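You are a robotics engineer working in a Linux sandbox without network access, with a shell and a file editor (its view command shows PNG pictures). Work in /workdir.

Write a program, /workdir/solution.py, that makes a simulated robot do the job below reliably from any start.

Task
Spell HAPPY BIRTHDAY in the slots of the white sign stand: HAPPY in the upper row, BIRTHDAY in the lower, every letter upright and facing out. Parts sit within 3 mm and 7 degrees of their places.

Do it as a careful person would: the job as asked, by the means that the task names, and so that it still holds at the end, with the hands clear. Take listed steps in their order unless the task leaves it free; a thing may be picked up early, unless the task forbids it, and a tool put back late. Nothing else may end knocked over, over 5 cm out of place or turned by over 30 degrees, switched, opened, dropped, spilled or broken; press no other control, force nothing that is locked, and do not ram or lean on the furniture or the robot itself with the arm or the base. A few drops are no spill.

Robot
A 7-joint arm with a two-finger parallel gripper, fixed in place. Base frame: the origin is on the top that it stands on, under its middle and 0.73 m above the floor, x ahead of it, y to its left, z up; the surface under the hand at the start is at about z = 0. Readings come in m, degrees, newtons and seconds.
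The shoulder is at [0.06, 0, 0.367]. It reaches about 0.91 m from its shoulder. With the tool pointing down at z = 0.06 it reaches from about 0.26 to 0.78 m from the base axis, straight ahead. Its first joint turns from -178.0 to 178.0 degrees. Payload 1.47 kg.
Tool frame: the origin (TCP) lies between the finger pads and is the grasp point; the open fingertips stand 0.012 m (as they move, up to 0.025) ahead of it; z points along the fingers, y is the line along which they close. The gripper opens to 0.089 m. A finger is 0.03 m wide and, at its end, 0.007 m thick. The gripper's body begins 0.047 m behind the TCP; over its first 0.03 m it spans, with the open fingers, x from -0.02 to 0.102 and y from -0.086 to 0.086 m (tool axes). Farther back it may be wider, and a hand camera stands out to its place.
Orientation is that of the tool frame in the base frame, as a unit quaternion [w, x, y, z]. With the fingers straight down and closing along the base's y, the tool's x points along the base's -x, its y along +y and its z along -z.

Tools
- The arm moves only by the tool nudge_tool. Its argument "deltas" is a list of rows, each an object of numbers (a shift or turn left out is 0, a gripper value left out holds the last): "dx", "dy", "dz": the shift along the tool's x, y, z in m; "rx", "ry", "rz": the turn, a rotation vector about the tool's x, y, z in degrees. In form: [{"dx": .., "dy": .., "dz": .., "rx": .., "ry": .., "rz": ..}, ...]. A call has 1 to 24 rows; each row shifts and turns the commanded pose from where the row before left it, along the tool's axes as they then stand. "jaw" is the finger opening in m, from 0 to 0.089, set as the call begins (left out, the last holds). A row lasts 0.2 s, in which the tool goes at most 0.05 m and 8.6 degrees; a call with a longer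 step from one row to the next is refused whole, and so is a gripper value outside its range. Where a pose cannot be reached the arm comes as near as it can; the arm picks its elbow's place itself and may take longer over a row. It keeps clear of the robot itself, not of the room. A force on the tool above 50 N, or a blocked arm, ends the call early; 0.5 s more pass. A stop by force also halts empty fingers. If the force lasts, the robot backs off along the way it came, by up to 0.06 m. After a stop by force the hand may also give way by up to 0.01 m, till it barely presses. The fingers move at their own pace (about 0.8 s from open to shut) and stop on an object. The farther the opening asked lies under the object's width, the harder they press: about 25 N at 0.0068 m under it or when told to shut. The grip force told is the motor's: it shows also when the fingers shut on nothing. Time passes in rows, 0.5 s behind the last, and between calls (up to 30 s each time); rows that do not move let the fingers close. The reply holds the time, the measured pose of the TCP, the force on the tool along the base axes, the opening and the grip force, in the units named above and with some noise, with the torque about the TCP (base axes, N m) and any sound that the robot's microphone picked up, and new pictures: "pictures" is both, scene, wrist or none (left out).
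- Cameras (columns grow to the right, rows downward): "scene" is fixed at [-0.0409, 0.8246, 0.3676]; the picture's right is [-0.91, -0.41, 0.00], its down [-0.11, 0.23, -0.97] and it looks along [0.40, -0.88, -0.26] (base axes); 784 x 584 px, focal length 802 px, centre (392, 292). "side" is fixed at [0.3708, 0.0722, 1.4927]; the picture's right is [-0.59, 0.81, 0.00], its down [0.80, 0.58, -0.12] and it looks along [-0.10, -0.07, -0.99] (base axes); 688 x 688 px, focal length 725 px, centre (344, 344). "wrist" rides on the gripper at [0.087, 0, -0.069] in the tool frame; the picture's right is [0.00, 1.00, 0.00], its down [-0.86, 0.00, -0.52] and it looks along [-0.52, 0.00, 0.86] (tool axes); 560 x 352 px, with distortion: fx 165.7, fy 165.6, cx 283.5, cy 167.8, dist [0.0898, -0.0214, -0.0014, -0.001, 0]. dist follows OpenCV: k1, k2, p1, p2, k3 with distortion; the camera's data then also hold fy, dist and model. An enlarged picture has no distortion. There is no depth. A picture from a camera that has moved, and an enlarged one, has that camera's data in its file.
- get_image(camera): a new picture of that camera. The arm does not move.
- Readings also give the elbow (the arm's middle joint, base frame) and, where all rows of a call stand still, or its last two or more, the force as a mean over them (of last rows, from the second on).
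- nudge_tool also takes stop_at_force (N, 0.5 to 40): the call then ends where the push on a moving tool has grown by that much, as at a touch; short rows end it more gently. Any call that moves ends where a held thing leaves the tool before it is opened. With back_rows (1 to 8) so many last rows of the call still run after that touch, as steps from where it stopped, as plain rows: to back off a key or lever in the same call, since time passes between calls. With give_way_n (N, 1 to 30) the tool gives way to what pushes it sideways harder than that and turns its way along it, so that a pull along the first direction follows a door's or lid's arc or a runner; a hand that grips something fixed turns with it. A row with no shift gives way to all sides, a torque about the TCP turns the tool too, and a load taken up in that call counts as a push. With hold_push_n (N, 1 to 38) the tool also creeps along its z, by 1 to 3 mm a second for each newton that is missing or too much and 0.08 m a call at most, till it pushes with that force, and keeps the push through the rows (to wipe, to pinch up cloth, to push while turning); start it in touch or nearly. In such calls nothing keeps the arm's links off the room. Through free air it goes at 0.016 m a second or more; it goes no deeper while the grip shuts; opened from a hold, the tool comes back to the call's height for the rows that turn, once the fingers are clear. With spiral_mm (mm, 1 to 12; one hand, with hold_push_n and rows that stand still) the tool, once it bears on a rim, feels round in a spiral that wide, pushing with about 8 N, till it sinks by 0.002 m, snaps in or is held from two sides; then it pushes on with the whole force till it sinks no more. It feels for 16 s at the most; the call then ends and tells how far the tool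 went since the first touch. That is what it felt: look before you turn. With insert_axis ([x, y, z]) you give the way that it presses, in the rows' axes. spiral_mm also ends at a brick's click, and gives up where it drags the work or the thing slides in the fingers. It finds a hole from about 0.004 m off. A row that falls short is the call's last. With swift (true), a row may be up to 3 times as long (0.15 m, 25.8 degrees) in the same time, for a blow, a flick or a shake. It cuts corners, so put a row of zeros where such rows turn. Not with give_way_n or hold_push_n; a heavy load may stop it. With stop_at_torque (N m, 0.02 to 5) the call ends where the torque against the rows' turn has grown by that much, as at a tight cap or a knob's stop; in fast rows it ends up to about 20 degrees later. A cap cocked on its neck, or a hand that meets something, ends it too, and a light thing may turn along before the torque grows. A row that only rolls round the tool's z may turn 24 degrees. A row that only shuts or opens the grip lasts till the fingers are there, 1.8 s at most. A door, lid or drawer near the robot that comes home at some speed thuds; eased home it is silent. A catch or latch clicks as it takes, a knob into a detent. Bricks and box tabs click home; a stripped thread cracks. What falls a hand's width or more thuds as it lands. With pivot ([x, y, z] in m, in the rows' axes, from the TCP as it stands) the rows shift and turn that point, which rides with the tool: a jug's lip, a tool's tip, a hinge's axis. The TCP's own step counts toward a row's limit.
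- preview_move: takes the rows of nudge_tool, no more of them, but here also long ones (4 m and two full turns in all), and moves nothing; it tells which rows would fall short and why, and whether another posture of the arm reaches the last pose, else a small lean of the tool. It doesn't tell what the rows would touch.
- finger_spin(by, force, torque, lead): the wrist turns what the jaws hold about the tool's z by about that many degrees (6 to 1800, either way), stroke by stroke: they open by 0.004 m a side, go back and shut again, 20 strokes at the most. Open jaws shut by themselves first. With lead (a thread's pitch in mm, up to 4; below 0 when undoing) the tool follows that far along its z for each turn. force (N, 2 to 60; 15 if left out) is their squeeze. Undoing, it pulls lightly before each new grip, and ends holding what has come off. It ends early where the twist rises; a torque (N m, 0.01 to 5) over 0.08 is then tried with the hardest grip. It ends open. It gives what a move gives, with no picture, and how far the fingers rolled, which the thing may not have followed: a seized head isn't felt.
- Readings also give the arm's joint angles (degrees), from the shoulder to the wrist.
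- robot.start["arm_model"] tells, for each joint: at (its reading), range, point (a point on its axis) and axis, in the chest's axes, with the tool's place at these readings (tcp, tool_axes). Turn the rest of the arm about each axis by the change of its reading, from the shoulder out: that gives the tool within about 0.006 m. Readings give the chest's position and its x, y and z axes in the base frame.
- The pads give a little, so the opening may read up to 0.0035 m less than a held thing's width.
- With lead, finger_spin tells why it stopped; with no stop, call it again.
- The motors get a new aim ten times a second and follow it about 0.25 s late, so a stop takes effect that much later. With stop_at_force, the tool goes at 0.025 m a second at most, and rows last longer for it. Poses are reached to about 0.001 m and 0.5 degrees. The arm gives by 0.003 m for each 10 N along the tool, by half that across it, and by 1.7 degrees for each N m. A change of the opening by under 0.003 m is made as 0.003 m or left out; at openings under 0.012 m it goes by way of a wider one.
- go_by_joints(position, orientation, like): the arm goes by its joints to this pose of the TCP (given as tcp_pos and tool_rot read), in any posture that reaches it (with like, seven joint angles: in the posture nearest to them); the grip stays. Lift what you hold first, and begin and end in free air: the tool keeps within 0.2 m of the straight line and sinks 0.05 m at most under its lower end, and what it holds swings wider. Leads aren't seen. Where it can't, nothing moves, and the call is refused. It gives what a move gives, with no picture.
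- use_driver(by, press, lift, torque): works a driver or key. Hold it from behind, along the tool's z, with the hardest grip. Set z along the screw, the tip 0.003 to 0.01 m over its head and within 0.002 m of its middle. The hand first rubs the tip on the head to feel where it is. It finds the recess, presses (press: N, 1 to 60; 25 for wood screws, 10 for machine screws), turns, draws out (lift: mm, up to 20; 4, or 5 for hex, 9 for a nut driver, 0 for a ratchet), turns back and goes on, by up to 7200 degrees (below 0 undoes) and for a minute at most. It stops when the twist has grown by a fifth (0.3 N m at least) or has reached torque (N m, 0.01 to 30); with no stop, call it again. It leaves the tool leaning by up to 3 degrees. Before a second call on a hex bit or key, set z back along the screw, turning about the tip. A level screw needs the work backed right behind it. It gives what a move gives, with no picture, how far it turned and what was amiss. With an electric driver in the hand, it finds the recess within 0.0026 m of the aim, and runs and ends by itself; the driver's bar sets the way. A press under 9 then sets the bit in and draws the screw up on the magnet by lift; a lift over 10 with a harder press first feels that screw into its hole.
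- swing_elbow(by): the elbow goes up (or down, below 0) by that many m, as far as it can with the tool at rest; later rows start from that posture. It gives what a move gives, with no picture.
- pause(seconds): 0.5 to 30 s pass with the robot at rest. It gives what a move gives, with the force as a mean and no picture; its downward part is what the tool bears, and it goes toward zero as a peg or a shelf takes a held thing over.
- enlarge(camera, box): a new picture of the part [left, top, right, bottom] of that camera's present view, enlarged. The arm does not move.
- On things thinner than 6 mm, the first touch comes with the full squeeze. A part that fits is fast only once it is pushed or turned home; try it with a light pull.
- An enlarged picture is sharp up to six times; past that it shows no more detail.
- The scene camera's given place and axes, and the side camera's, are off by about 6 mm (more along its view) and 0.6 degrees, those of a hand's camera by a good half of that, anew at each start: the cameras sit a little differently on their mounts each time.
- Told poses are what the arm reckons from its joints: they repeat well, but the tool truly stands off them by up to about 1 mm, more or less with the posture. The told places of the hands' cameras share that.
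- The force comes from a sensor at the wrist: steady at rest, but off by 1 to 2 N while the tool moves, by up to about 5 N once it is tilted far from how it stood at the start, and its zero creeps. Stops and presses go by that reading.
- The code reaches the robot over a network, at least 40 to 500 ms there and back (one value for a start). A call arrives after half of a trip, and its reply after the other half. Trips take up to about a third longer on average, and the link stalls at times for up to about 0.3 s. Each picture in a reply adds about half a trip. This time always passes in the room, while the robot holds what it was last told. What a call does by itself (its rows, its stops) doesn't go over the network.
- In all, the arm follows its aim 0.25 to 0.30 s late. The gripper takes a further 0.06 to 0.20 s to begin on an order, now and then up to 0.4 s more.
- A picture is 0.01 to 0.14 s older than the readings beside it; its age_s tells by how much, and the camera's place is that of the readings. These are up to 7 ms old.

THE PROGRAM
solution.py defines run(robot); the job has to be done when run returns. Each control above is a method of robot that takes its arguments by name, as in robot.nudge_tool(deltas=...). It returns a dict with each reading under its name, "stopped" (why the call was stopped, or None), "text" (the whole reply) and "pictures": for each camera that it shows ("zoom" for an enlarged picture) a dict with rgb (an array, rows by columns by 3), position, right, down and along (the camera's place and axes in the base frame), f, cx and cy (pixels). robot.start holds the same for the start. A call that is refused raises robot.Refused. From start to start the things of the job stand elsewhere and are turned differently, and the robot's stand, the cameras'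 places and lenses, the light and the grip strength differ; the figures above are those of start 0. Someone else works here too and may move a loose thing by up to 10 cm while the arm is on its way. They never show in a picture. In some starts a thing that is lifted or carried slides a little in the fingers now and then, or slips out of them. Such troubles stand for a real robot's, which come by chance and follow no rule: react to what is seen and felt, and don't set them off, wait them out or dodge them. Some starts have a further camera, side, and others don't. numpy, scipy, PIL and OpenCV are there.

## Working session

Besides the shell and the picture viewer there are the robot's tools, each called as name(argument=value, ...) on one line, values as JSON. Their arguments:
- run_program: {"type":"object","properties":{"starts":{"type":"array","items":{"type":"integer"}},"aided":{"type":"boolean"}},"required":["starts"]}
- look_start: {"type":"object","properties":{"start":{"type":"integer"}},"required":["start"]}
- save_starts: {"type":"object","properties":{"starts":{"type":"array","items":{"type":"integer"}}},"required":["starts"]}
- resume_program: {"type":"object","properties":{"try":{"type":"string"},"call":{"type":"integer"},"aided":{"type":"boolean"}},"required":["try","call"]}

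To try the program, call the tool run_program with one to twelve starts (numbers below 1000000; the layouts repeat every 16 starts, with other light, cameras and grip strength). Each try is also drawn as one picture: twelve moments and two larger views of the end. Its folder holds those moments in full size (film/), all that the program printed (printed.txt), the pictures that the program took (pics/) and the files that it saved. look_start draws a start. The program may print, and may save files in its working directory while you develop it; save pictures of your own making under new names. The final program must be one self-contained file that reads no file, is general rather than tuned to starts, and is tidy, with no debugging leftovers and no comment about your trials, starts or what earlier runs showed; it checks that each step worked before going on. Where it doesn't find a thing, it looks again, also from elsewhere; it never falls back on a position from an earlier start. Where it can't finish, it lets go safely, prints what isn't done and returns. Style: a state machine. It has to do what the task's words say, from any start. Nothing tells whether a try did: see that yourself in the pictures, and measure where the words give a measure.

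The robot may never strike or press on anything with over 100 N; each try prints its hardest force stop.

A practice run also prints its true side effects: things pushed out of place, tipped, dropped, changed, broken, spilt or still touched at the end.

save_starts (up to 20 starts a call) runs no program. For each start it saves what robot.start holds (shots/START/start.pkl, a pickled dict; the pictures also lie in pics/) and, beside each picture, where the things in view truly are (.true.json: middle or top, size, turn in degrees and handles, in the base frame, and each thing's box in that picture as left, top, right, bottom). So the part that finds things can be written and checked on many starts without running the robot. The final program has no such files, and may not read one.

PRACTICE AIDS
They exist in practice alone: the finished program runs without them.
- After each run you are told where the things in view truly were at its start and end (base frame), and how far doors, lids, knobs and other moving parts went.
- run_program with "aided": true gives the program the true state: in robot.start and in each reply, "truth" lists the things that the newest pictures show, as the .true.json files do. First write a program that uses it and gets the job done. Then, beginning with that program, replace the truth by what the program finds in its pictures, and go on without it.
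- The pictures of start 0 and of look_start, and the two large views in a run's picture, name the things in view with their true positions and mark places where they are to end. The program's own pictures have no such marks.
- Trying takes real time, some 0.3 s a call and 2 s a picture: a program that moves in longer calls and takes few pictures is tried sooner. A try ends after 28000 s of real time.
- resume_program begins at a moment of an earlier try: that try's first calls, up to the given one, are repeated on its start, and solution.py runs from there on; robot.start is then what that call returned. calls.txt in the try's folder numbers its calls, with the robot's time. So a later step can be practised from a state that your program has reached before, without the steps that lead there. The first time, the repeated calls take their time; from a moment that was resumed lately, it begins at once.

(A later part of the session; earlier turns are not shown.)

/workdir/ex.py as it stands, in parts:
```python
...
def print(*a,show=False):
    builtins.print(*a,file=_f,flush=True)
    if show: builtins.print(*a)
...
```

run_program(starts=[96,97,98,99,100,101,102,103,104,105,106,107])

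```text
start 96: the program ran to its end; ended at 676 s after 339 calls; force stops 0; side effects: none; picture: runs/033_start96/film.png
truly, at the start (base frame, m): sign stand middle [0.365, -0.072, 0.033], turned 56.0 degrees; letter tile middle [0.28, -0.416, 0.035], turned -92.0 degrees; letter tile middle [0.265, 0.147, 0.035], turned -90.0 degrees; letter tile middle [0.375, 0.333, 0.035], turned 90.0 degrees; letter tile middle [0.393, -0.359, 0.035], turned -92.0 degrees; letter tile middle [0.285, -0.293, 0.035], turned -92.0 degrees; letter tile middle [0.388, -0.483, 0.035], turned -92.0 degrees; letter tile middle [0.265, 0.271, 0.035], turned -90.0 degrees; letter tile middle [0.375, 0.209, 0.035], turned -90.0 degrees; letter tile middle [0.265, 0.333, 0.035], turned 90.0 degrees; letter tile middle [0.375, 0.147, 0.035], turned -90.0 degrees; letter tile middle [0.39, -0.421, 0.035], turned -92.0 degrees; letter tile middle [0.278, -0.478, 0.035], turned -92.0 degrees; letter tile middle [0.375, 0.271, 0.035], turned -90.0 degrees; favour jar lid middle [0.565, 0.0, 0.081], turned 90.0 degrees; kraft party bag middle [0.565, 0.16, 0.059]
truly, at the end (base frame, m): sign stand middle [0.365, -0.072, 0.033], turned 56.0 degrees; letter tile middle [0.301, -0.113, 0.08], turned 56.0 degrees; letter tile middle [0.321, -0.084, 0.08], turned 56.0 degrees; letter tile middle [0.36, -0.026, 0.08], turned 56.0 degrees; letter tile middle [0.34, -0.055, 0.08], turned 56.0 degrees; letter tile middle [0.38, 0.003, 0.08], turned 56.0 degrees; letter tile middle [0.322, -0.191, 0.038], turned 56.0 degrees; letter tile middle [0.341, -0.162, 0.038], turned 56.0 degrees; letter tile middle [0.361, -0.133, 0.038], turned 56.0 degrees; letter tile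 middle [0.381, -0.104, 0.038], turned 56.0 degrees; letter tile middle [0.401, -0.075, 0.038], turned 56.0 degrees; letter tile middle [0.42, -0.046, 0.038], turned 56.0 degrees; letter tile middle [0.44, -0.017, 0.038], turned 56.0 degrees; letter tile middle [0.46, 0.012, 0.038], turned 56.0 degrees; favour jar lid middle [0.565, 0.0, 0.081], turned 90.0 degrees; spare letter middle [0.395, -0.297, 0.035], turned -92.0 degrees

start 97: the program ran to its end; ended at 517 s after 298 calls; force stops 0; side effects: none; picture: runs/033_start97/film.png
truly, at the start (base frame, m): sign stand middle [0.433, 0.049, 0.033], turned -58.0 degrees; letter tile middle [0.175, -0.261, 0.035], turned -118.0 degrees; letter tile middle [0.548, 0.172, 0.035], turned -136.0 degrees; letter tile middle [0.758, 0.223, 0.035], turned 44.0 degrees; letter tile middle [0.302, -0.258, 0.035], turned -118.0 degrees; letter tile middle [0.234, -0.152, 0.035], turned -118.0 degrees; letter tile middle [0.242, -0.367, 0.035], turned -118.0 degrees; letter tile middle [0.637, 0.259, 0.035], turned -136.0 degrees; letter tile middle [0.669, 0.137, 0.035], turned -136.0 degrees; letter tile middle [0.681, 0.302, 0.035], turned 44.0 degrees; letter tile middle [0.625, 0.093, 0.035], turned -136.0 degrees; letter tile middle [0.272, -0.313, 0.035], turned -118.0 degrees; letter tile middle [0.146, -0.315, 0.035], turned -118.0 degrees; letter tile middle [0.713, 0.18, 0.035], turned -136.0 degrees; favour jar lid middle [0.647, -0.152, 0.081], turned 45.0 degrees; spare letter middle [0.331, -0.204, 0.035], turned -118.0 degrees
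truly, at the end (base frame, m): sign stand middle [0.433, 0.049, 0.033], turned -58.0 degrees; letter tile middle [0.422, 0.124, 0.08], turned -58.0 degrees; letter tile middle [0.44, 0.095, 0.08], turned -58.0 degrees; letter tile middle [0.477, 0.035, 0.08], turned -58.0 degrees; letter tile middle [0.459, 0.065, 0.08], turned -58.0 degrees; letter tile middle [0.496, 0.005, 0.08], turned -58.0 degrees; letter tile middle [0.343, 0.137, 0.038], turned -58.0 degrees; letter tile middle [0.361, 0.107, 0.038], turned -58.0 degrees; letter tile middle [0.379, 0.077, 0.038], turned -59.0 degrees; letter tile middle [0.398, 0.047, 0.038], turned -59.0 degrees; letter tile middle [0.417, 0.017, 0.038], turned -58.0 degrees; letter tile middle [0.435, -0.012, 0.038], turned -58.0 degrees; letter tile middle [0.453, -0.042, 0.038], turned -58.0 degrees; letter tile middle [0.471, -0.072, 0.038], turned -58.0 degrees; spare letter middle [0.331, -0.204, 0.035], turned -118.0 degrees; favour jar lid middle [0.647, -0.152, 0.081], turned 45.0 degrees

start 98: the program ran to its end; ended at 672 s after 364 calls; force stops 0; side effects: none; picture: runs/033_start98/film.png
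truly, at the start (base frame, m): sign stand middle [0.311, -0.068, 0.033], turned -8.0 degrees; letter tile middle [0.273, -0.462, 0.035], turned -91.0 degrees; letter tile middle [0.284, 0.08, 0.035], turned -82.0 degrees; letter tile middle [0.368, 0.28, 0.035], turned 98.0 degrees; letter tile middle [0.384, -0.402, 0.035], turned -91.0 degrees; letter tile middle [0.276, -0.338, 0.035], turned -91.0 degrees; letter tile middle [0.382, -0.526, 0.035], turned -91.0 degrees; letter tile middle [0.267, 0.203, 0.035], turned -82.0 degrees; letter tile middle [0.384, 0.157, 0.035], turned -82.0 degrees; letter tile middle [0.259, 0.265, 0.035], turned 98.0 degrees; letter tile middle [0.393, 0.095, 0.035], turned -82.0 degrees; letter tile middle [0.383, -0.464, 0.035], turned -91.0 degrees; letter tile middle [0.272, -0.524, 0.035], turned -91.0 degrees; letter tile middle [0.376, 0.218, 0.035], turned -82.0 degrees; spare letter middle [0.386, -0.34, 0.035], turned -91.0 degrees; spare letter middle [0.274, -0.4, 0.035], turned -91.0 degrees
truly, at the end (base frame, m): sign stand middle [0.311, -0.068, 0.033], turned -8.0 degrees; letter tile middle [0.246, -0.028, 0.08], turned -9.0 degrees; letter tile middle [0.393, -0.111, 0.038], turned -9.0 degrees; letter tile middle [0.35, -0.043, 0.08], turned -9.0 degrees; letter tile middle [0.316, -0.038, 0.08], turned -8.0 degrees; letter tile middle [0.385, -0.048, 0.08], turned -8.0 degrees; letter tile middle [0.186, -0.08, 0.038], turned -9.0 degrees; letter tile middle [0.22, -0.085, 0.038], turned -9.0 degrees; letter tile middle [0.255, -0.09, 0.038], turned -9.0 degrees; letter tile middle [0.289, -0.096, 0.038], turned -9.0 degrees; letter tile middle [0.324, -0.101, 0.038], turned -9.0 degrees; letter tile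 middle [0.359, -0.106, 0.038], turned -9.0 degrees; letter tile middle [0.281, -0.033, 0.08], turned -9.0 degrees; letter tile middle [0.428, -0.117, 0.038], turned -9.0 degrees; favour jar lid middle [0.565, -0.05, 0.081], turned 90.0 degrees; favour jar middle [0.565, -0.05, 0.043], turned 90.0 degrees

start 99: the program ran to its end; ended at 1078 s after 546 calls; force stops 0; side effects: none; picture: runs/033_start99/film.png
truly, at the start (base frame, m): sign stand middle [0.291, -0.173, 0.033], turned -89.0 degrees; letter tile middle [0.265, -0.511, 0.035], turned -90.0 degrees; letter tile middle [0.265, 0.047, 0.035], turned -90.0 degrees; letter tile middle [0.375, 0.233, 0.035], turned 90.0 degrees; letter tile middle [0.375, -0.449, 0.035], turned -90.0 degrees; letter tile middle [0.265, -0.387, 0.035], turned -90.0 degrees; letter tile middle [0.375, -0.573, 0.035], turned -90.0 degrees; letter tile middle [0.265, 0.171, 0.035], turned -90.0 degrees; letter tile middle [0.375, 0.109, 0.035], turned -90.0 degrees; letter tile middle [0.265, 0.233, 0.035], turned 90.0 degrees; letter tile middle [0.375, 0.047, 0.035], turned -90.0 degrees; letter tile middle [0.375, -0.511, 0.035], turned -90.0 degrees; letter tile middle [0.265, -0.573, 0.035], turned -90.0 degrees; letter tile middle [0.375, 0.171, 0.035], turned -90.0 degrees; favour jar lid middle [0.565, -0.1, 0.081], turned 90.0 degrees; favour jar middle [0.565, -0.1, 0.043], turned 90.0 degrees
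truly, at the end (base frame, m): sign stand middle [0.291, -0.173, 0.033], turned -89.0 degrees; letter tile middle [0.319, -0.102, 0.08], turned -89.0 degrees; letter tile middle [0.261, -0.26, 0.038], turned -89.0 degrees; letter tile middle [0.321, -0.207, 0.08], turned -89.0 degrees; letter tile middle [0.321, -0.172, 0.08], turned -89.0 degrees; letter tile middle [0.323, -0.242, 0.08], turned -89.0 degrees; letter tile middle [0.257, -0.051, 0.038], turned -89.0 degrees; letter tile middle [0.258, -0.086, 0.038], turned -89.0 degrees; letter tile middle [0.259, -0.12, 0.038], turned -89.0 degrees; letter tile middle [0.259, -0.155, 0.038], turned -89.0 degrees; letter tile middle [0.26, -0.191, 0.038], turned -89.0 degrees; letter tile middle [0.261, -0.226, 0.038], turned -89.0 degrees; letter tile middle [0.32, -0.137, 0.08], turned -89.0 degrees; letter tile middle [0.262, -0.296, 0.038], turned -89.0 degrees; favour jar lid middle [0.565, -0.1, 0.081], turned 90.0 degrees; favour jar middle [0.565, -0.1, 0.043], turned 90.0 degrees
CARRY: the tile has slipped out of the fingers
PUT_DOWN: the tile has slipped out of the fingers
PICK: the tile has slipped out of the fingers

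start 100: the program ran to its end; ended at 660 s after 355 calls; force stops 0; side effects: none; picture: runs/033_start100/film.png
truly, at the start (base frame, m): sign stand middle [0.219, -0.168, 0.033], turned -94.0 degrees; letter tile middle [0.31, -0.515, 0.035], turned -91.0 degrees; letter tile middle [0.265, 0.047, 0.035], turned -90.0 degrees; letter tile middle [0.375, 0.233, 0.035], turned 90.0 degrees; letter tile middle [0.42, -0.454, 0.035], turned -91.0 degrees; letter tile middle [0.311, -0.391, 0.035], turned -91.0 degrees; letter tile middle [0.419, -0.578, 0.035], turned -91.0 degrees; letter tile middle [0.265, 0.171, 0.035], turned -90.0 degrees; letter tile middle [0.375, 0.109, 0.035], turned -90.0 degrees; letter tile middle [0.265, 0.233, 0.035], turned 90.0 degrees; letter tile middle [0.375, 0.047, 0.035], turned -90.0 degrees; letter tile middle [0.42, -0.516, 0.035], turned -91.0 degrees; letter tile middle [0.309, -0.577, 0.035], turned -91.0 degrees; letter tile middle [0.375, 0.171, 0.035], turned -90.0 degrees; spare letter middle [0.31, -0.453, 0.035], turned -91.0 degrees; spare letter middle [0.421, -0.392, 0.035], turned -91.0 degrees
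truly, at the end (base frame, m): sign stand middle [0.219, -0.168, 0.033], turned -94.0 degrees; letter tile middle [0.253, -0.1, 0.08], turned -94.0 degrees; letter tile middle [0.251, -0.135, 0.08], turned -94.0 degrees; letter tile middle [0.246, -0.205, 0.08], turned -94.0 degrees; letter tile middle [0.249, -0.17, 0.08], turned -94.0 degrees; letter tile middle [0.244, -0.24, 0.08], turned -94.0 degrees; letter tile middle [0.195, -0.044, 0.038], turned -93.0 degrees; letter tile middle [0.193, -0.079, 0.038], turned -93.0 degrees; letter tile middle [0.191, -0.113, 0.038], turned -94.0 degrees; letter tile middle [0.189, -0.149, 0.038], turned -94.0 degrees; letter tile middle [0.187, -0.184, 0.038], turned -94.0 degrees; letter tile middle [0.185, -0.218, 0.038], turned -94.0 degrees; letter tile middle [0.183, -0.253, 0.038], turned -94.0 degrees; letter tile middle [0.181, -0.289, 0.038], turned -94.0 degrees; favour jar lid middle [0.565, -0.1, 0.081], turned 90.0 degrees; favour jar middle [0.565, -0.1, 0.043], turned 90.0 degrees

start 101: the program ran to its end; ended at 624 s after 362 calls; force stops 0; side effects: none; picture: runs/033_start101/film.png
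truly, at the start (base frame, m): sign stand middle [0.224, 0.289, 0.033], turned -90.0 degrees; letter tile middle [0.299, -0.053, 0.035], turned -99.0 degrees; letter tile middle [0.265, 0.497, 0.035], turned -90.0 degrees; letter tile middle [0.375, 0.683, 0.035], turned 90.0 degrees; letter tile middle [0.417, -0.01, 0.035], turned -99.0 degrees; letter tile middle [0.319, 0.069, 0.035], turned -99.0 degrees; letter tile middle [0.397, -0.132, 0.035], turned -99.0 degrees; letter tile middle [0.265, 0.621, 0.035], turned -90.0 degrees; letter tile middle [0.375, 0.559, 0.035], turned -90.0 degrees; letter tile middle [0.265, 0.683, 0.035], turned 90.0 degrees; letter tile middle [0.375, 0.497, 0.035], turned -90.0 degrees; letter tile middle [0.407, -0.071, 0.035], turned -99.0 degrees; letter tile middle [0.288, -0.114, 0.035], turned -99.0 degrees; letter tile middle [0.375, 0.621, 0.035], turned -90.0 degrees; spare letter middle [0.265, 0.559, 0.035], turned -90.0 degrees; left letter board middle [0.345, 0.59, 0.01], turned -90.0 degrees
truly, at the end (base frame, m): sign stand middle [0.224, 0.289, 0.033], turned -90.0 degrees; letter tile middle [0.255, 0.359, 0.08], turned -90.0 degrees; letter tile middle [0.255, 0.325, 0.08], turned -90.0 degrees; letter tile middle [0.254, 0.254, 0.08], turned -91.0 degrees; letter tile middle [0.255, 0.289, 0.08], turned -90.0 degrees; letter tile middle [0.255, 0.22, 0.08], turned -90.0 degrees; letter tile middle [0.193, 0.412, 0.038], turned -90.0 degrees; letter tile middle [0.193, 0.377, 0.038], turned -90.0 degrees; letter tile middle [0.193, 0.341, 0.038], turned -90.0 degrees; letter tile middle [0.193, 0.307, 0.038], turned -90.0 degrees; letter tile middle [0.193, 0.271, 0.038], turned -90.0 degrees; letter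 tile middle [0.193, 0.237, 0.038], turned -90.0 degrees; letter tile middle [0.194, 0.202, 0.038], turned -90.0 degrees; letter tile middle [0.194, 0.167, 0.038], turned -90.0 degrees; right letter board middle [0.382, -0.035, 0.01], turned -99.0 degrees; spare letter middle [0.309, 0.008, 0.035], turned -99.0 degrees

start 102: the program ran to its end; ended at 591 s after 289 calls; force stops 0; side effects: none; picture: runs/033_start102/film.png
truly, at the start (base frame, m): sign stand middle [0.331, -0.068, 0.033], turned -95.0 degrees; letter tile middle [0.282, -0.41, 0.035], turned -88.0 degrees; letter tile middle [0.269, 0.147, 0.035], turned -91.0 degrees; letter tile middle [0.382, 0.332, 0.035], turned 89.0 degrees; letter tile middle [0.391, -0.345, 0.035], turned -88.0 degrees; letter tile middle [0.279, -0.286, 0.035], turned -88.0 degrees; letter tile middle [0.394, -0.469, 0.035], turned -88.0 degrees; letter tile middle [0.271, 0.271, 0.035], turned -91.0 degrees; letter tile middle [0.38, 0.208, 0.035], turned -91.0 degrees; letter tile middle [0.272, 0.333, 0.035], turned 89.0 degrees; letter tile middle [0.379, 0.146, 0.035], turned -91.0 degrees; letter tile middle [0.392, -0.407, 0.035], turned -88.0 degrees; letter tile middle [0.284, -0.472, 0.035], turned -88.0 degrees; letter tile middle [0.381, 0.27, 0.035], turned -91.0 degrees; favour jar lid middle [0.565, 0.0, 0.081], turned 90.0 degrees; spare letter middle [0.389, -0.283, 0.035], turned -88.0 degrees
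truly, at the end (base frame, m): sign stand middle [0.331, -0.068, 0.033], turned -95.0 degrees; letter tile middle [0.368, -0.001, 0.08], turned -95.0 degrees; letter tile middle [0.364, -0.036, 0.08], turned -95.0 degrees; letter tile middle [0.358, -0.106, 0.08], turned -95.0 degrees; letter tile middle [0.361, -0.071, 0.08], turned -95.0 degrees; letter tile middle [0.355, -0.14, 0.08], turned -95.0 degrees; letter tile middle [0.311, 0.057, 0.038], turned -95.0 degrees; letter tile middle [0.309, 0.022, 0.038], turned -95.0 degrees; letter tile middle [0.305, -0.012, 0.038], turned -95.0 degrees; letter tile middle [0.302, -0.047, 0.038], turned -95.0 degrees; letter tile middle [0.299, -0.082, 0.038], turned -95.0 degrees; letter tile middle [0.295, -0.117, 0.038], turned -95.0 degrees; letter tile middle [0.292, -0.152, 0.038], turned -95.0 degrees; letter tile middle [0.289, -0.187, 0.038], turned -95.0 degrees; favour jar lid middle [0.565, 0.0, 0.081], turned 90.0 degrees; spare letter middle [0.389, -0.283, 0.035], turned -88.0 degrees

start 103: the program ran to its end; ended at 817 s after 432 calls; force stops 0; side effects: none; picture: runs/033_start103/film.png
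truly, at the start (base frame, m): sign stand middle [0.239, -0.223, 0.033], turned -95.0 degrees; letter tile middle [0.268, -0.576, 0.035], turned -88.0 degrees; letter tile middle [0.291, 0.0, 0.035], turned -90.0 degrees; letter tile middle [0.401, 0.186, 0.035], turned 90.0 degrees; letter tile middle [0.375, -0.51, 0.035], turned -88.0 degrees; letter tile middle [0.263, -0.452, 0.035], turned -88.0 degrees; letter tile middle [0.38, -0.634, 0.035], turned -88.0 degrees; letter tile middle [0.291, 0.124, 0.035], turned -90.0 degrees; letter tile middle [0.401, 0.062, 0.035], turned -90.0 degrees; letter tile middle [0.291, 0.186, 0.035], turned 90.0 degrees; letter tile middle [0.401, 0.0, 0.035], turned -90.0 degrees; letter tile middle [0.378, -0.572, 0.035], turned -88.0 degrees; letter tile middle [0.27, -0.638, 0.035], turned -88.0 degrees; letter tile middle [0.401, 0.124, 0.035], turned -90.0 degrees; spare letter middle [0.373, -0.448, 0.035], turned -88.0 degrees; spare letter middle [0.265, -0.514, 0.035], turned -88.0 degrees
truly, at the end (base frame, m): sign stand middle [0.239, -0.223, 0.033], turned -95.0 degrees; letter tile middle [0.276, -0.156, 0.08], turned -96.0 degrees; letter tile middle [0.2, -0.307, 0.038], turned -96.0 degrees; letter tile middle [0.265, -0.261, 0.08], turned -96.0 degrees; letter tile middle [0.269, -0.225, 0.08], turned -96.0 degrees; letter tile middle [0.262, -0.295, 0.08], turned -96.0 degrees; letter tile middle [0.22, -0.098, 0.038], turned -95.0 degrees; letter tile middle [0.217, -0.133, 0.038], turned -96.0 degrees; letter tile middle [0.213, -0.168, 0.038], turned -96.0 degrees; letter tile middle [0.21, -0.202, 0.038], turned -96.0 degrees; letter tile middle [0.207, -0.238, 0.038], turned -96.0 degrees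; letter tile middle [0.203, -0.272, 0.038], turned -96.0 degrees; letter tile middle [0.272, -0.191, 0.08], turned -95.0 degrees; letter tile middle [0.197, -0.342, 0.038], turned -96.0 degrees; favour jar lid middle [0.565, -0.15, 0.081], turned 90.0 degrees; favour jar middle [0.565, -0.15, 0.043], turned 90.0 degrees

start 104: the program ran to its end; ended at 785 s after 419 calls; force stops 0; side effects: none; picture: runs/033_start104/film.png
truly, at the start (base frame, m): sign stand middle [0.214, 0.275, 0.033], turned -93.0 degrees; letter tile middle [0.295, -0.068, 0.035], turned -91.0 degrees; letter tile middle [0.29, 0.506, 0.035], turned -89.0 degrees; letter tile middle [0.395, 0.694, 0.035], turned 91.0 degrees; letter tile middle [0.406, -0.008, 0.035], turned -91.0 degrees; letter tile middle [0.298, 0.056, 0.035], turned -91.0 degrees; letter tile middle [0.404, -0.132, 0.035], turned -91.0 degrees; letter tile middle [0.286, 0.63, 0.035], turned -89.0 degrees; letter tile middle [0.398, 0.57, 0.035], turned -89.0 degrees; letter tile middle [0.285, 0.692, 0.035], turned 91.0 degrees; letter tile middle [0.399, 0.508, 0.035], turned -89.0 degrees; letter tile middle [0.405, -0.07, 0.035], turned -91.0 degrees; letter tile middle [0.294, -0.13, 0.035], turned -91.0 degrees; letter tile middle [0.396, 0.632, 0.035], turned -89.0 degrees; spare letter middle [0.408, 0.053, 0.035], turned -91.0 degrees; spare letter middle [0.296, -0.006, 0.035], turned -91.0 degrees
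truly, at the end (base frame, m): sign stand middle [0.214, 0.275, 0.033], turned -93.0 degrees; letter tile middle [0.247, 0.344, 0.08], turned -93.0 degrees; letter tile middle [0.246, 0.309, 0.08], turned -93.0 degrees; letter tile middle [0.243, 0.238, 0.08], turned -93.0 degrees; letter tile middle [0.244, 0.274, 0.08], turned -93.0 degrees; letter tile middle [0.241, 0.204, 0.08], turned -93.0 degrees; letter tile middle [0.189, 0.399, 0.038], turned -93.0 degrees; letter tile middle [0.187, 0.364, 0.038], turned -93.0 degrees; letter tile middle [0.185, 0.33, 0.038], turned -93.0 degrees; letter tile middle [0.184, 0.294, 0.038], turned -93.0 degrees; letter tile middle [0.182, 0.259, 0.038], turned -92.0 degrees; letter tile middle [0.18, 0.224, 0.038], turned -93.0 degrees; letter tile middle [0.179, 0.19, 0.038], turned -93.0 degrees; letter tile middle [0.178, 0.154, 0.038], turned -93.0 degrees; spare letter middle [0.296, -0.006, 0.035], turned -91.0 degrees; right letter board middle [0.376, -0.039, 0.01], turned -91.0 degrees
PICK: the fingers cannot get down to the tile

start 105: the program ran to its end; ended at 494 s after 270 calls; force stops 0; side effects: none; picture: runs/033_start105/film.png
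truly, at the start (base frame, m): sign stand middle [0.378, -0.25, 0.033], turned 9.0 degrees; letter tile middle [0.265, -0.511, 0.035], turned -90.0 degrees; letter tile middle [0.301, 0.058, 0.035], turned -93.0 degrees; letter tile middle [0.421, 0.238, 0.035], turned 87.0 degrees; letter tile middle [0.375, -0.449, 0.035], turned -90.0 degrees; letter tile middle [0.265, -0.387, 0.035], turned -90.0 degrees; letter tile middle [0.375, -0.573, 0.035], turned -90.0 degrees; letter tile middle [0.308, 0.182, 0.035], turned -93.0 degrees; letter tile middle [0.414, 0.114, 0.035], turned -93.0 degrees; letter tile middle [0.311, 0.244, 0.035], turned 87.0 degrees; letter tile middle [0.411, 0.052, 0.035], turned -93.0 degrees; letter tile middle [0.375, -0.511, 0.035], turned -90.0 degrees; letter tile middle [0.265, -0.573, 0.035], turned -90.0 degrees; letter tile middle [0.417, 0.176, 0.035], turned -93.0 degrees; spare letter middle [0.265, -0.449, 0.035], turned -90.0 degrees; spare letter middle [0.375, -0.387, 0.035], turned -90.0 degrees
truly, at the end (base frame, m): sign stand middle [0.378, -0.25, 0.033], turned 9.0 degrees; letter tile middle [0.304, -0.232, 0.08], turned 9.0 degrees; letter tile middle [0.339, -0.227, 0.08], turned 9.0 degrees; letter tile middle [0.407, -0.215, 0.08], turned 9.0 degrees; letter tile middle [0.373, -0.221, 0.08], turned 9.0 degrees; letter tile middle [0.442, -0.209, 0.08], turned 9.0 degrees; letter tile middle [0.262, -0.301, 0.038], turned 9.0 degrees; letter tile middle [0.297, -0.295, 0.038], turned 9.0 degrees; letter tile middle [0.332, -0.289, 0.038], turned 9.0 degrees; letter tile middle [0.366, -0.284, 0.038], turned 9.0 degrees; letter tile middle [0.401, -0.278, 0.038], turned 9.0 degrees; letter tile middle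 [0.435, -0.272, 0.038], turned 9.0 degrees; letter tile middle [0.47, -0.266, 0.038], turned 9.0 degrees; letter tile middle [0.504, -0.261, 0.038], turned 9.0 degrees; favour jar lid middle [0.565, -0.1, 0.081], turned 90.0 degrees; favour jar middle [0.565, -0.1, 0.043], turned 90.0 degrees

start 106: the program ran to its end; ended at 500 s after 280 calls; force stops 0; side effects: none; picture: runs/033_start106/film.png
truly, at the start (base frame, m): sign stand middle [0.261, -0.3, 0.033], turned -28.0 degrees; letter tile middle [0.282, -0.625, 0.035], turned -113.0 degrees; letter tile middle [0.324, -0.112, 0.037], turned -82.0 degrees; letter tile middle [0.408, 0.087, 0.04], turned 98.0 degrees; letter tile middle [0.407, -0.611, 0.035], turned -113.0 degrees; letter tile middle [0.33, -0.511, 0.035], turned -113.0 degrees; letter tile middle [0.359, -0.725, 0.035], turned -113.0 degrees; letter tile middle [0.307, 0.011, 0.037], turned -82.0 degrees; letter tile middle [0.424, -0.036, 0.04], turned -82.0 degrees; letter tile middle [0.299, 0.073, 0.037], turned 98.0 degrees; letter tile middle [0.433, -0.097, 0.04], turned -82.0 degrees; letter tile middle [0.383, -0.668, 0.035], turned -113.0 degrees; letter tile middle [0.258, -0.682, 0.035], turned -113.0 degrees; letter tile middle [0.416, 0.026, 0.04], turned -82.0 degrees; spare letter middle [0.315, -0.05, 0.037], turned -82.0 degrees; favour jar lid middle [0.565, -0.25, 0.081], turned 90.0 degrees
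truly, at the end (base frame, m): sign stand middle [0.261, -0.3, 0.033], turned -28.0 degrees; letter tile middle [0.213, -0.241, 0.08], turned -28.0 degrees; letter tile middle [0.324, -0.368, 0.038], turned -28.0 degrees; letter tile middle [0.306, -0.289, 0.08], turned -28.0 degrees; letter tile middle [0.274, -0.272, 0.08], turned -28.0 degrees; letter tile middle [0.336, -0.305, 0.08], turned -28.0 degrees; letter tile middle [0.137, -0.27, 0.038], turned -28.0 degrees; letter tile middle [0.169, -0.286, 0.038], turned -28.0 degrees; letter tile middle [0.2, -0.303, 0.038], turned -28.0 degrees; letter tile middle [0.231, -0.319, 0.038], turned -28.0 degrees; letter tile middle [0.262, -0.335, 0.038], turned -28.0 degrees; letter tile middle [0.293, -0.351, 0.038], turned -28.0 degrees; letter tile middle [0.244, -0.257, 0.08], turned -28.0 degrees; letter tile middle [0.355, -0.383, 0.038], turned -28.0 degrees; favour jar lid middle [0.565, -0.25, 0.081], turned 90.0 degrees; kraft party bag middle [0.582, -0.099, 0.06]

start 107: the program ran to its end; ended at 703 s after 345 calls; force stops 0; side effects: none; picture: runs/033_start107/film.png
truly, at the start (base frame, m): sign stand middle [0.214, 0.279, 0.033], turned -86.0 degrees; letter tile middle [0.306, -0.062, 0.035], turned -91.0 degrees; letter tile middle [0.265, 0.497, 0.035], turned -90.0 degrees; letter tile middle [0.375, 0.683, 0.035], turned 90.0 degrees; letter tile middle [0.417, -0.002, 0.035], turned -91.0 degrees; letter tile middle [0.309, 0.062, 0.035], turned -91.0 degrees; letter tile middle [0.415, -0.126, 0.035], turned -91.0 degrees; letter tile middle [0.265, 0.621, 0.035], turned -90.0 degrees; letter tile middle [0.375, 0.559, 0.035], turned -90.0 degrees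; letter tile middle [0.265, 0.683, 0.035], turned 90.0 degrees; letter tile middle [0.375, 0.497, 0.035], turned -90.0 degrees; letter tile middle [0.416, -0.064, 0.035], turned -91.0 degrees; letter tile middle [0.305, -0.124, 0.035], turned -91.0 degrees; letter tile middle [0.375, 0.621, 0.035], turned -90.0 degrees; spare letter middle [0.419, 0.06, 0.035], turned -91.0 degrees; spare letter middle [0.307, 0.0, 0.035], turned -91.0 degrees
truly, at the end (base frame, m): sign stand middle [0.214, 0.279, 0.033], turned -86.0 degrees; letter tile middle [0.239, 0.351, 0.08], turned -86.0 degrees; letter tile middle [0.19, 0.189, 0.038], turned -86.0 degrees; letter tile middle [0.247, 0.247, 0.08], turned -86.0 degrees; letter tile middle [0.244, 0.282, 0.08], turned -86.0 degrees; letter tile middle [0.249, 0.211, 0.08], turned -86.0 degrees; letter tile middle [0.175, 0.399, 0.038], turned -86.0 degrees; letter tile middle [0.177, 0.364, 0.038], turned -86.0 degrees; letter tile middle [0.179, 0.33, 0.038], turned -86.0 degrees; letter tile middle [0.182, 0.295, 0.038], turned -86.0 degrees; letter tile middle [0.185, 0.26, 0.038], turned -86.0 degrees; letter tile middle [0.188, 0.224, 0.038], turned -86.0 degrees; letter tile middle [0.242, 0.317, 0.08], turned -86.0 degrees; letter tile middle [0.193, 0.155, 0.038], turned -85.0 degrees; spare letter middle [0.307, 0.0, 0.035], turned -91.0 degrees; right letter board middle [0.387, -0.033, 0.01], turned -91.0 degrees
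```

```bash
cd /workdir && cmp solution.py v/solution_033.py; ls runs/033_start99 runs/033_start99/film; python3 - <<'E'
import numpy as np,cv2
# end truth as reported (mm, degrees), in the order H A P P Y B I R T H D A Y
R={
96:((365,-72,56),"301 -113 80 56,321 -84 80 56,360 -26 80 56,340 -55 80 56,380 3 80 56,322 -191 38 56,341 -162 38 56,361 -133 38 56,381 -104 38 56,401 -75 38 56,420 -46 38 56,440 -17 38 56,460 12 38 56"),
97:((433,49,-58),"422 124 80 -58,440 95 80 -58,477 35 80 -58,459 65 80 -58,496 5 80 -58,343 137 38 -58,361 107 38 -58,379 77 38 -59,398 47 38 -59,417 17 38 -58,435 -12 38 -58,453 -42 38 -58,471 -72 38 -58"),
98:((311,-68,-8),"246 -28 80 -9,393 -111 38 -9,350 -43 80 -9,316 -38 80 -8,385 -48 80 -8,186 -80 38 -9,220 -85 38 -9,255 -90 38 -9,289 -96 38 -9,324 -101 38 -9,359 -106 38 -9,281 -33 80 -9,428 -117 38 -9"),
99:((291,-173,-89),"319 -102 80 -89,261 -260 38 -89,321 -207 80 -89,321 -172 80 -89,323 -242 80 -89,257 -51 38 -89,258 -86 38 -89,259 -120 38 -89,259 -155 38 -89,260 -191 38 -89,261 -226 38 -89,320 -137 80 -89,262 -296 38 -89"),
100:((219,-168,-94),"253 -100 80 -94,251 -135 80 -94,246 -205 80 -94,249 -170 80 -94,244 -240 80 -94,195 -44 38 -93,193 -79 38 -93,191 -113 38 -94,189 -149 38 -94,187 -184 38 -94,185 -218 38 -94,183 -253 38 -94,181 -289 38 -94"),
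101:((224,289,-90),"255 359 80 -90,255 325 80 -90,254 254 80 -91,255 289 80 -90,255 220 80 -90,193 412 38 -90,193 377 38 -90,193 341 38 -90,193 307 38 -90,193 271 38 -90,193 237 38 -90,194 202 38 -90,194 167 38 -90"),
102:((331,-68,-95),"368 -1 80 -95,364 -36 80 -95,358 -106 80 -95,361 -71 80 -95,355 -140 80 -95,311 57 38 -95,309 22 38 -95,305 -12 38 -95,302 -47 38 -95,299 -82 38 -95,295 -117 38 -95,292 -152 38 -95,289 -187 38 -95"),
103:((239,-223,-95),"276 -156 80 -96,200 -307 38 -96,265 -261 80 -96,269 -225 80 -96,262 -295 80 -96,220 -98 38 -95,217 -133 38 -96,213 -168 38 -96,210 -202 38 -96,207 -238 38 -96,203 -272 38 -96,272 -191 80 -95,197 -342 38 -96"),
104:((214,275,-93),"247 344 80 -93,246 309 80 -93,243 238 80 -93,244 274 80 -93,241 204 80 -93,189 399 38 -93,187 364 38 -93,185 330 38 -93,184 294 38 -93,182 259 38 -92,180 224 38 -93,179 190 38 -93,178 154 38 -93"),
105:((378,-250,9),"304 -232 80 9,339 -227 80 9,407 -215 80 9,373 -221 80 9,442 -209 80 9,262 -301 38 9,297 -295 38 9,332 -289 38 9,366 -284 38 9,401 -278 38 9,435 -272 38 9,470 -266 38 9,504 -261 38 9"),
106:((261,-300,-28),"213 -241 80 -28,324 -368 38 -28,306 -289 80 -28,274 -272 80 -28,336 -305 80 -28,137 -270 38 -28,169 -286 38 -28,200 -303 38 -28,231 -319 38 -28,262 -335 38 -28,293 -351 38 -28,244 -257 80 -28,355 -383 38 -28"),
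107:((214,279,-86),"239 351 80 -86,190 189 38 -86,247 247 80 -86,244 282 80 -86,249 211 80 -86,175 399 38 -86,177 364 38 -86,179 330 38 -86,182 295 38 -86,185 260 38 -86,188 224 38 -86,242 317 80 -86,193 155 38 -85")}
seats=[((i-2)*35,30,80) for i in range(5)]+[((i-3.5)*35,-31,38) for i in range(8)];seats=np.array(seats)
for s,((x,y,a),txt) in R.items():
    T=np.array([[float(v) for v in t.split()] for t in txt.split(',')]);z=((T[:,0]-x)+1j*(T[:,1]-y))*np.exp(-1j*np.radians(a));L=np.c_[z.real,z.imag,T[:,2]]
    d=np.linalg.norm(L[:,None]-seats,axis=-1);w=['?']*13
    for k,c in enumerate('HAPPYBIRTHDAY'): w[d[k].argmin()]=c
    print(s,''.join(w[:5]),''.join(w[5:]),'worst %.1f mm %.0f deg'%(d.min(1).max(),np.abs(T[:,3]-a).max()))
ims=[]
for s in R:
    im=cv2.imread(f'runs/033_start{s}/film.png');c=cv2.resize(im[400:600,960:1280],None,fx=1.5,fy=1.5,interpolation=cv2.INTER_CUBIC);cv2.putText(c,str(s),(5,60),0,.7,(0,255,255),2);ims.append(c)
cv2.imwrite('v/ends.png',np.vstack([np.hstack(ims[i:i+3]) for i in range(0,12,3)]))
E
```

```text
runs/033_start99:
calls.txt
film
film.png
pics
printed.txt
solution.py

runs/033_start99/film:
00_0s.png
01_53s.png
02_87s.png
03_131s.png
04_193s.png
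05_269s.png
06_339s.png
07_474s.png
08_661s.png
09_872s.png
10_969s.png
11_1078s.png
96 HAPPY BIRTHDAY worst 0.8 mm 0 deg
97 HAPPY BIRTHDAY worst 1.3 mm 1 deg
98 HAPPY BIRTHDAY worst 1.8 mm 1 deg
99 HAPPY BIRTHDAY worst 1.3 mm 0 deg
100 HAPPY BIRTHDAY worst 1.8 mm 1 deg
101 HAPPY BIRTHDAY worst 1.4 mm 1 deg
102 HAPPY BIRTHDAY worst 1.3 mm 0 deg
103 HAPPY BIRTHDAY worst 1.3 mm 1 deg
104 HAPPY BIRTHDAY worst 1.4 mm 1 deg
105 HAPPY BIRTHDAY worst 1.2 mm 0 deg
106 HAPPY BIRTHDAY worst 1.9 mm 0 deg
107 HAPPY BIRTHDAY worst 1.4 mm 1 deg
```

View /workdir/v/ends.png

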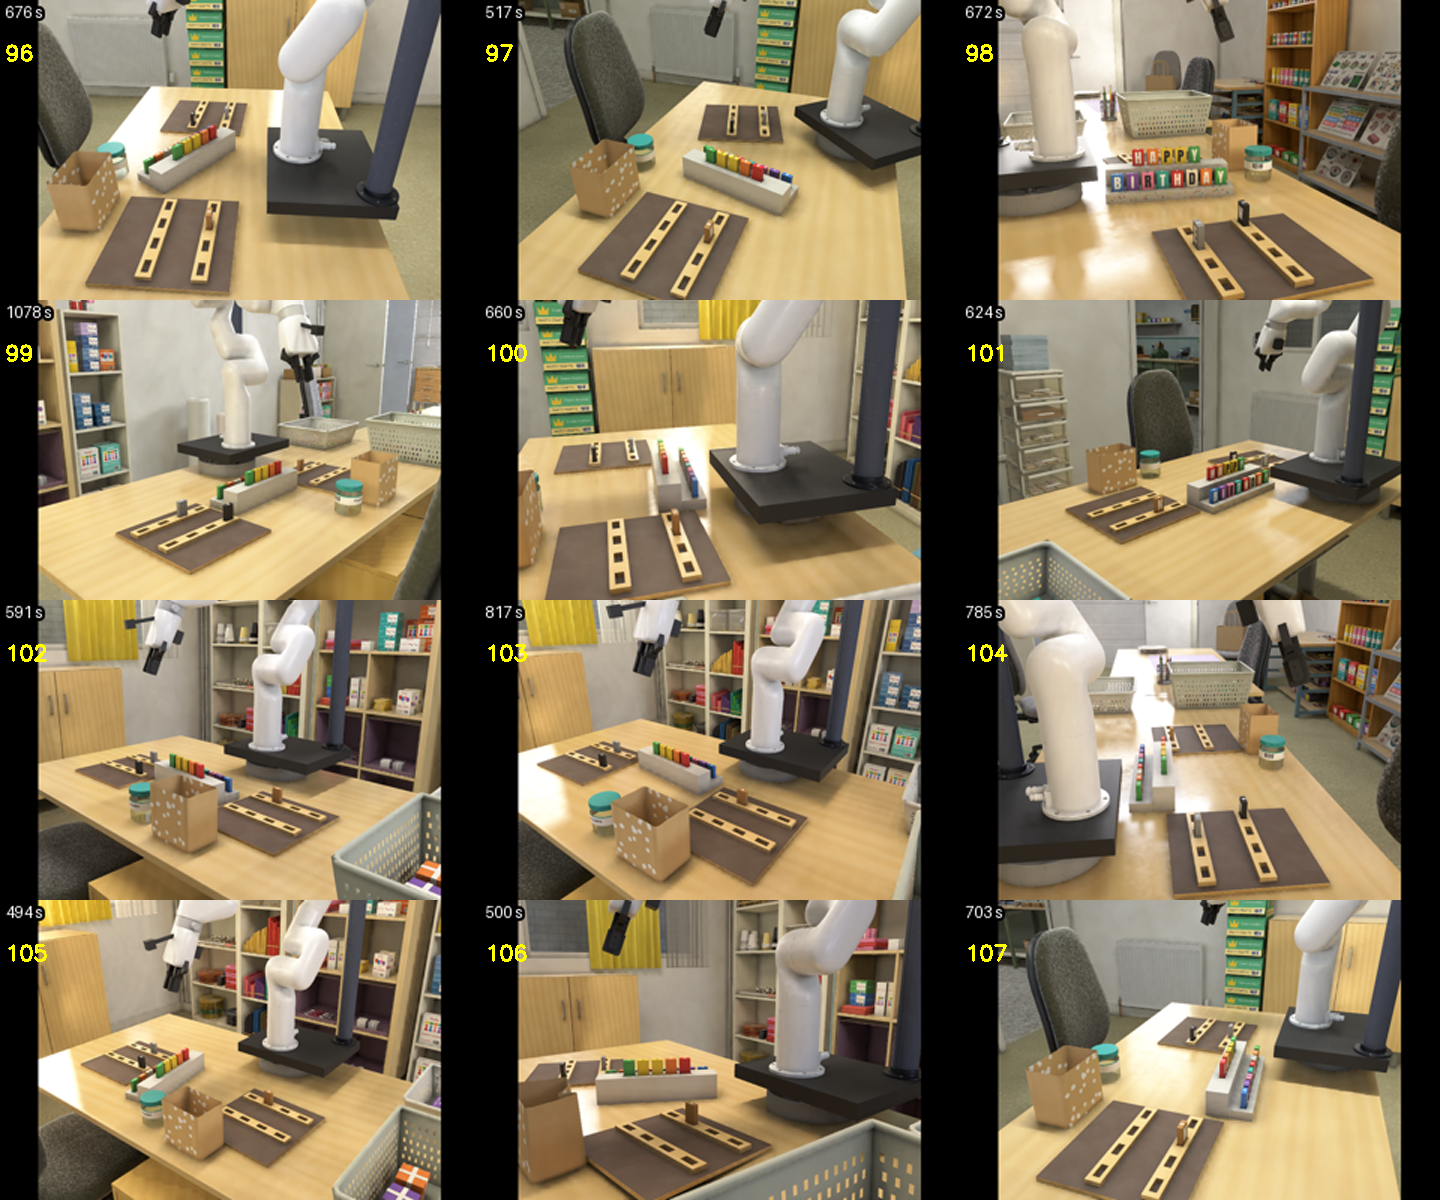

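```bash
cd /workdir && cmp solution.py v/solution_033.py && echo same && wc -l solution.py && ls runs | tail -15 && ls && grep -nE "open\(|np\.load|imwrite|imread|pickle|truth|\.save\(" solution.py
```

```text
same
1815 solution.py
032_start84
032_start90
032_start92
033_start100
033_start101
033_start102
033_start103
033_start104
033_start105
033_start106
033_start107
033_start96
033_start97
033_start98
033_start99
__pycache__
build.sh
dat.py
dev
ex.py
ex2.py
ex_common.py
fitgeo.py
geo.py
ins.py
kin.py
lp.py
lv.py
mont.py
pics
runs
shots
solution.py
sph.py
src
start0
sub.py
summ.py
t_plan.py
t_plan2.py
v
949:    def open(self, jaw):
961:        self.open(min(self.jaw + JAW_PLAY, JAW_MAX))
1525:        self.arm.open(JAW_MAX)
1656:            arm.open(take.jaw)
```

run_program(starts=[108,109,110,111])

```text
start 108: the program ran to its end; ended at 612 s after 307 calls; force stops 0; side effects: none; picture: runs/034_start108/film.png
truly, at the start (base frame, m): sign stand middle [0.272, -0.223, 0.033], turned -95.0 degrees; letter tile middle [0.222, -0.568, 0.035], turned -91.0 degrees; letter tile middle [0.245, -0.006, 0.035], turned -89.0 degrees; letter tile middle [0.351, 0.182, 0.035], turned 91.0 degrees; letter tile middle [0.333, -0.507, 0.035], turned -91.0 degrees; letter tile middle [0.224, -0.444, 0.035], turned -91.0 degrees; letter tile middle [0.331, -0.631, 0.035], turned -91.0 degrees; letter tile middle [0.243, 0.118, 0.035], turned -89.0 degrees; letter tile middle [0.354, 0.058, 0.035], turned -89.0 degrees; letter tile middle [0.242, 0.18, 0.035], turned 91.0 degrees; letter tile middle [0.355, -0.004, 0.035], turned -89.0 degrees; letter tile middle [0.332, -0.569, 0.035], turned -91.0 degrees; letter tile middle [0.221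, -0.63, 0.035], turned -91.0 degrees; letter tile middle [0.353, 0.12, 0.035], turned -89.0 degrees; spare letter middle [0.334, -0.445, 0.035], turned -91.0 degrees; favour jar lid middle [0.515, -0.15, 0.081], turned 90.0 degrees
truly, at the end (base frame, m): sign stand middle [0.272, -0.223, 0.033], turned -95.0 degrees; letter tile middle [0.308, -0.157, 0.08], turned -96.0 degrees; letter tile middle [0.305, -0.191, 0.08], turned -96.0 degrees; letter tile middle [0.299, -0.26, 0.08], turned -95.0 degrees; letter tile middle [0.302, -0.226, 0.08], turned -95.0 degrees; letter tile middle [0.296, -0.295, 0.08], turned -95.0 degrees; letter tile middle [0.252, -0.099, 0.038], turned -95.0 degrees; letter tile middle [0.249, -0.134, 0.038], turned -95.0 degrees; letter tile middle [0.245, -0.168, 0.038], turned -96.0 degrees; letter tile middle [0.243, -0.203, 0.038], turned -96.0 degrees; letter tile middle [0.24, -0.238, 0.038], turned -95.0 degrees; letter tile middle [0.236, -0.272, 0.038], turned -95.0 degrees; letter tile middle [0.233, -0.307, 0.038], turned -95.0 degrees; letter tile middle [0.23, -0.343, 0.038], turned -95.0 degrees; favour jar lid middle [0.515, -0.15, 0.081], turned 90.0 degrees; favour jar middle [0.515, -0.15, 0.043], turned 90.0 degrees

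start 109: the program ran to its end; ended at 732 s after 392 calls; force stops 0; side effects: none; picture: runs/034_start109/film.png
truly, at the start (base frame, m): sign stand middle [0.246, -0.123, 0.033], turned -87.0 degrees; letter tile middle [0.215, -0.461, 0.035], turned -90.0 degrees; letter tile middle [0.245, 0.106, 0.035], turned -88.0 degrees; letter tile middle [0.348, 0.296, 0.035], turned 92.0 degrees; letter tile middle [0.325, -0.399, 0.035], turned -90.0 degrees; letter tile middle [0.215, -0.337, 0.035], turned -90.0 degrees; letter tile middle [0.325, -0.523, 0.035], turned -90.0 degrees; letter tile middle [0.24, 0.23, 0.035], turned -88.0 degrees; letter tile middle [0.352, 0.172, 0.035], turned -88.0 degrees; letter tile middle [0.238, 0.292, 0.035], turned 92.0 degrees; letter tile middle [0.354, 0.11, 0.035], turned -88.0 degrees; letter tile middle [0.325, -0.461, 0.035], turned -90.0 degrees; letter tile middle [0.215, -0.523, 0.035], turned -90.0 degrees; letter tile middle [0.35, 0.234, 0.035], turned -88.0 degrees; spare letter middle [0.242, 0.168, 0.035], turned -88.0 degrees; left letter board middle [0.321, 0.202, 0.01], turned -88.0 degrees
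truly, at the end (base frame, m): sign stand middle [0.246, -0.123, 0.033], turned -87.0 degrees; letter tile middle [0.273, -0.052, 0.08], turned -88.0 degrees; letter tile middle [0.219, -0.212, 0.038], turned -88.0 degrees; letter tile middle [0.278, -0.157, 0.08], turned -87.0 degrees; letter tile middle [0.276, -0.122, 0.08], turned -87.0 degrees; letter tile middle [0.279, -0.192, 0.08], turned -88.0 degrees; letter tile middle [0.209, -0.002, 0.038], turned -88.0 degrees; letter tile middle [0.21, -0.038, 0.038], turned -88.0 degrees; letter tile middle [0.212, -0.073, 0.038], turned -88.0 degrees; letter tile middle [0.214, -0.108, 0.038], turned -88.0 degrees; letter tile middle [0.216, -0.143, 0.038], turned -88.0 degrees; letter tile middle [0.217, -0.178, 0.038], turned -88.0 degrees; letter tile middle [0.274, -0.087, 0.08], turned -88.0 degrees; letter tile middle [0.221, -0.248, 0.038], turned -88.0 degrees; favour jar lid middle [0.515, -0.05, 0.081], turned 90.0 degrees; favour jar middle [0.515, -0.05, 0.043], turned 90.0 degrees

start 110: the program ran to its end; ended at 597 s after 331 calls; force stops 0; side effects: none; picture: runs/034_start110/film.png
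truly, at the start (base frame, m): sign stand middle [0.285, -0.222, 0.033], turned 21.0 degrees; letter tile middle [0.301, -0.567, 0.035], turned -100.0 degrees; letter tile middle [0.279, -0.015, 0.035], turned -89.0 degrees; letter tile middle [0.386, 0.173, 0.035], turned 91.0 degrees; letter tile middle [0.42, -0.526, 0.035], turned -100.0 degrees; letter tile middle [0.323, -0.445, 0.035], turned -100.0 degrees; letter tile middle [0.398, -0.648, 0.035], turned -100.0 degrees; letter tile middle [0.277, 0.109, 0.035], turned -89.0 degrees; letter tile middle [0.388, 0.049, 0.035], turned -89.0 degrees; letter tile middle [0.276, 0.171, 0.035], turned 91.0 degrees; letter tile middle [0.389, -0.013, 0.035], turned -89.0 degrees; letter tile middle [0.409, -0.587, 0.035], turned -100.0 degrees; letter tile middle [0.29, -0.628, 0.035], turned -100.0 degrees; letter tile middle [0.387, 0.111, 0.035], turned -89.0 degrees; favour jar lid middle [0.565, -0.15, 0.081], turned 90.0 degrees; kraft party bag middle [0.565, 0.01, 0.059]
truly, at the end (base frame, m): sign stand middle [0.285, -0.222, 0.033], turned 21.0 degrees; letter tile middle [0.208, -0.219, 0.08], turned 21.0 degrees; letter tile middle [0.378, -0.22, 0.038], turned 21.0 degrees; letter tile middle [0.307, -0.182, 0.08], turned 21.0 degrees; letter tile middle [0.274, -0.195, 0.08], turned 21.0 degrees; letter tile middle [0.339, -0.169, 0.08], turned 22.0 degrees; letter tile middle [0.182, -0.295, 0.038], turned 21.0 degrees; letter tile middle [0.214, -0.282, 0.038], turned 21.0 degrees; letter tile middle [0.246, -0.27, 0.038], turned 21.0 degrees; letter tile middle [0.28, -0.258, 0.038], turned 21.0 degrees; letter tile middle [0.312, -0.245, 0.038], turned 21.0 degrees; letter tile middle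 [0.345, -0.233, 0.038], turned 21.0 degrees; letter tile middle [0.241, -0.207, 0.08], turned 21.0 degrees; letter tile middle [0.411, -0.208, 0.038], turned 21.0 degrees; favour jar lid middle [0.565, -0.15, 0.081], turned 90.0 degrees; favour jar middle [0.565, -0.15, 0.043], turned 90.0 degrees

start 111: the program ran to its end; ended at 535 s after 284 calls; force stops 0; side effects: none; picture: runs/034_start111/film.png
truly, at the start (base frame, m): sign stand middle [0.351, 0.078, 0.033], turned 136.0 degrees; letter tile middle [0.287, -0.256, 0.035], turned -91.0 degrees; letter tile middle [0.28, 0.287, 0.035], turned -91.0 degrees; letter tile middle [0.394, 0.47, 0.035], turned 89.0 degrees; letter tile middle [0.398, -0.196, 0.035], turned -91.0 degrees; letter tile middle [0.29, -0.132, 0.035], turned -91.0 degrees; letter tile middle [0.396, -0.32, 0.035], turned -91.0 degrees; letter tile middle [0.283, 0.411, 0.035], turned -91.0 degrees; letter tile middle [0.391, 0.346, 0.035], turned -91.0 degrees; letter tile middle [0.284, 0.473, 0.035], turned 89.0 degrees; letter tile middle [0.39, 0.284, 0.035], turned -91.0 degrees; letter tile middle [0.397, -0.258, 0.035], turned -91.0 degrees; letter tile middle [0.286, -0.318, 0.035], turned -91.0 degrees; letter tile middle [0.393, 0.408, 0.035], turned -91.0 degrees; spare letter middle [0.4, -0.134, 0.035], turned -91.0 degrees; favour jar lid middle [0.565, 0.15, 0.081], turned 90.0 degrees
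truly, at the end (base frame, m): sign stand middle [0.351, 0.078, 0.033], turned 136.0 degrees; letter tile middle [0.38, 0.007, 0.08], turned 136.0 degrees; letter tile middle [0.355, 0.032, 0.08], turned 135.0 degrees; letter tile middle [0.305, 0.081, 0.08], turned 136.0 degrees; letter tile middle [0.33, 0.056, 0.08], turned 136.0 degrees; letter tile middle [0.28, 0.105, 0.08], turned 136.0 degrees; letter tile middle [0.46, 0.014, 0.038], turned 135.0 degrees; letter tile middle [0.435, 0.038, 0.038], turned 135.0 degrees; letter tile middle [0.41, 0.063, 0.038], turned 136.0 degrees; letter tile middle [0.386, 0.088, 0.038], turned 135.0 degrees; letter tile middle [0.361, 0.112, 0.038], turned 135.0 degrees; letter tile middle [0.336, 0.136, 0.038], turned 135.0 degrees; letter tile middle [0.31, 0.161, 0.038], turned 135.0 degrees; letter tile middle [0.285, 0.185, 0.038], turned 136.0 degrees; spare letter middle [0.4, -0.134, 0.035], turned -91.0 degrees; spare letter middle [0.288, -0.194, 0.035], turned -91.0 degrees
```

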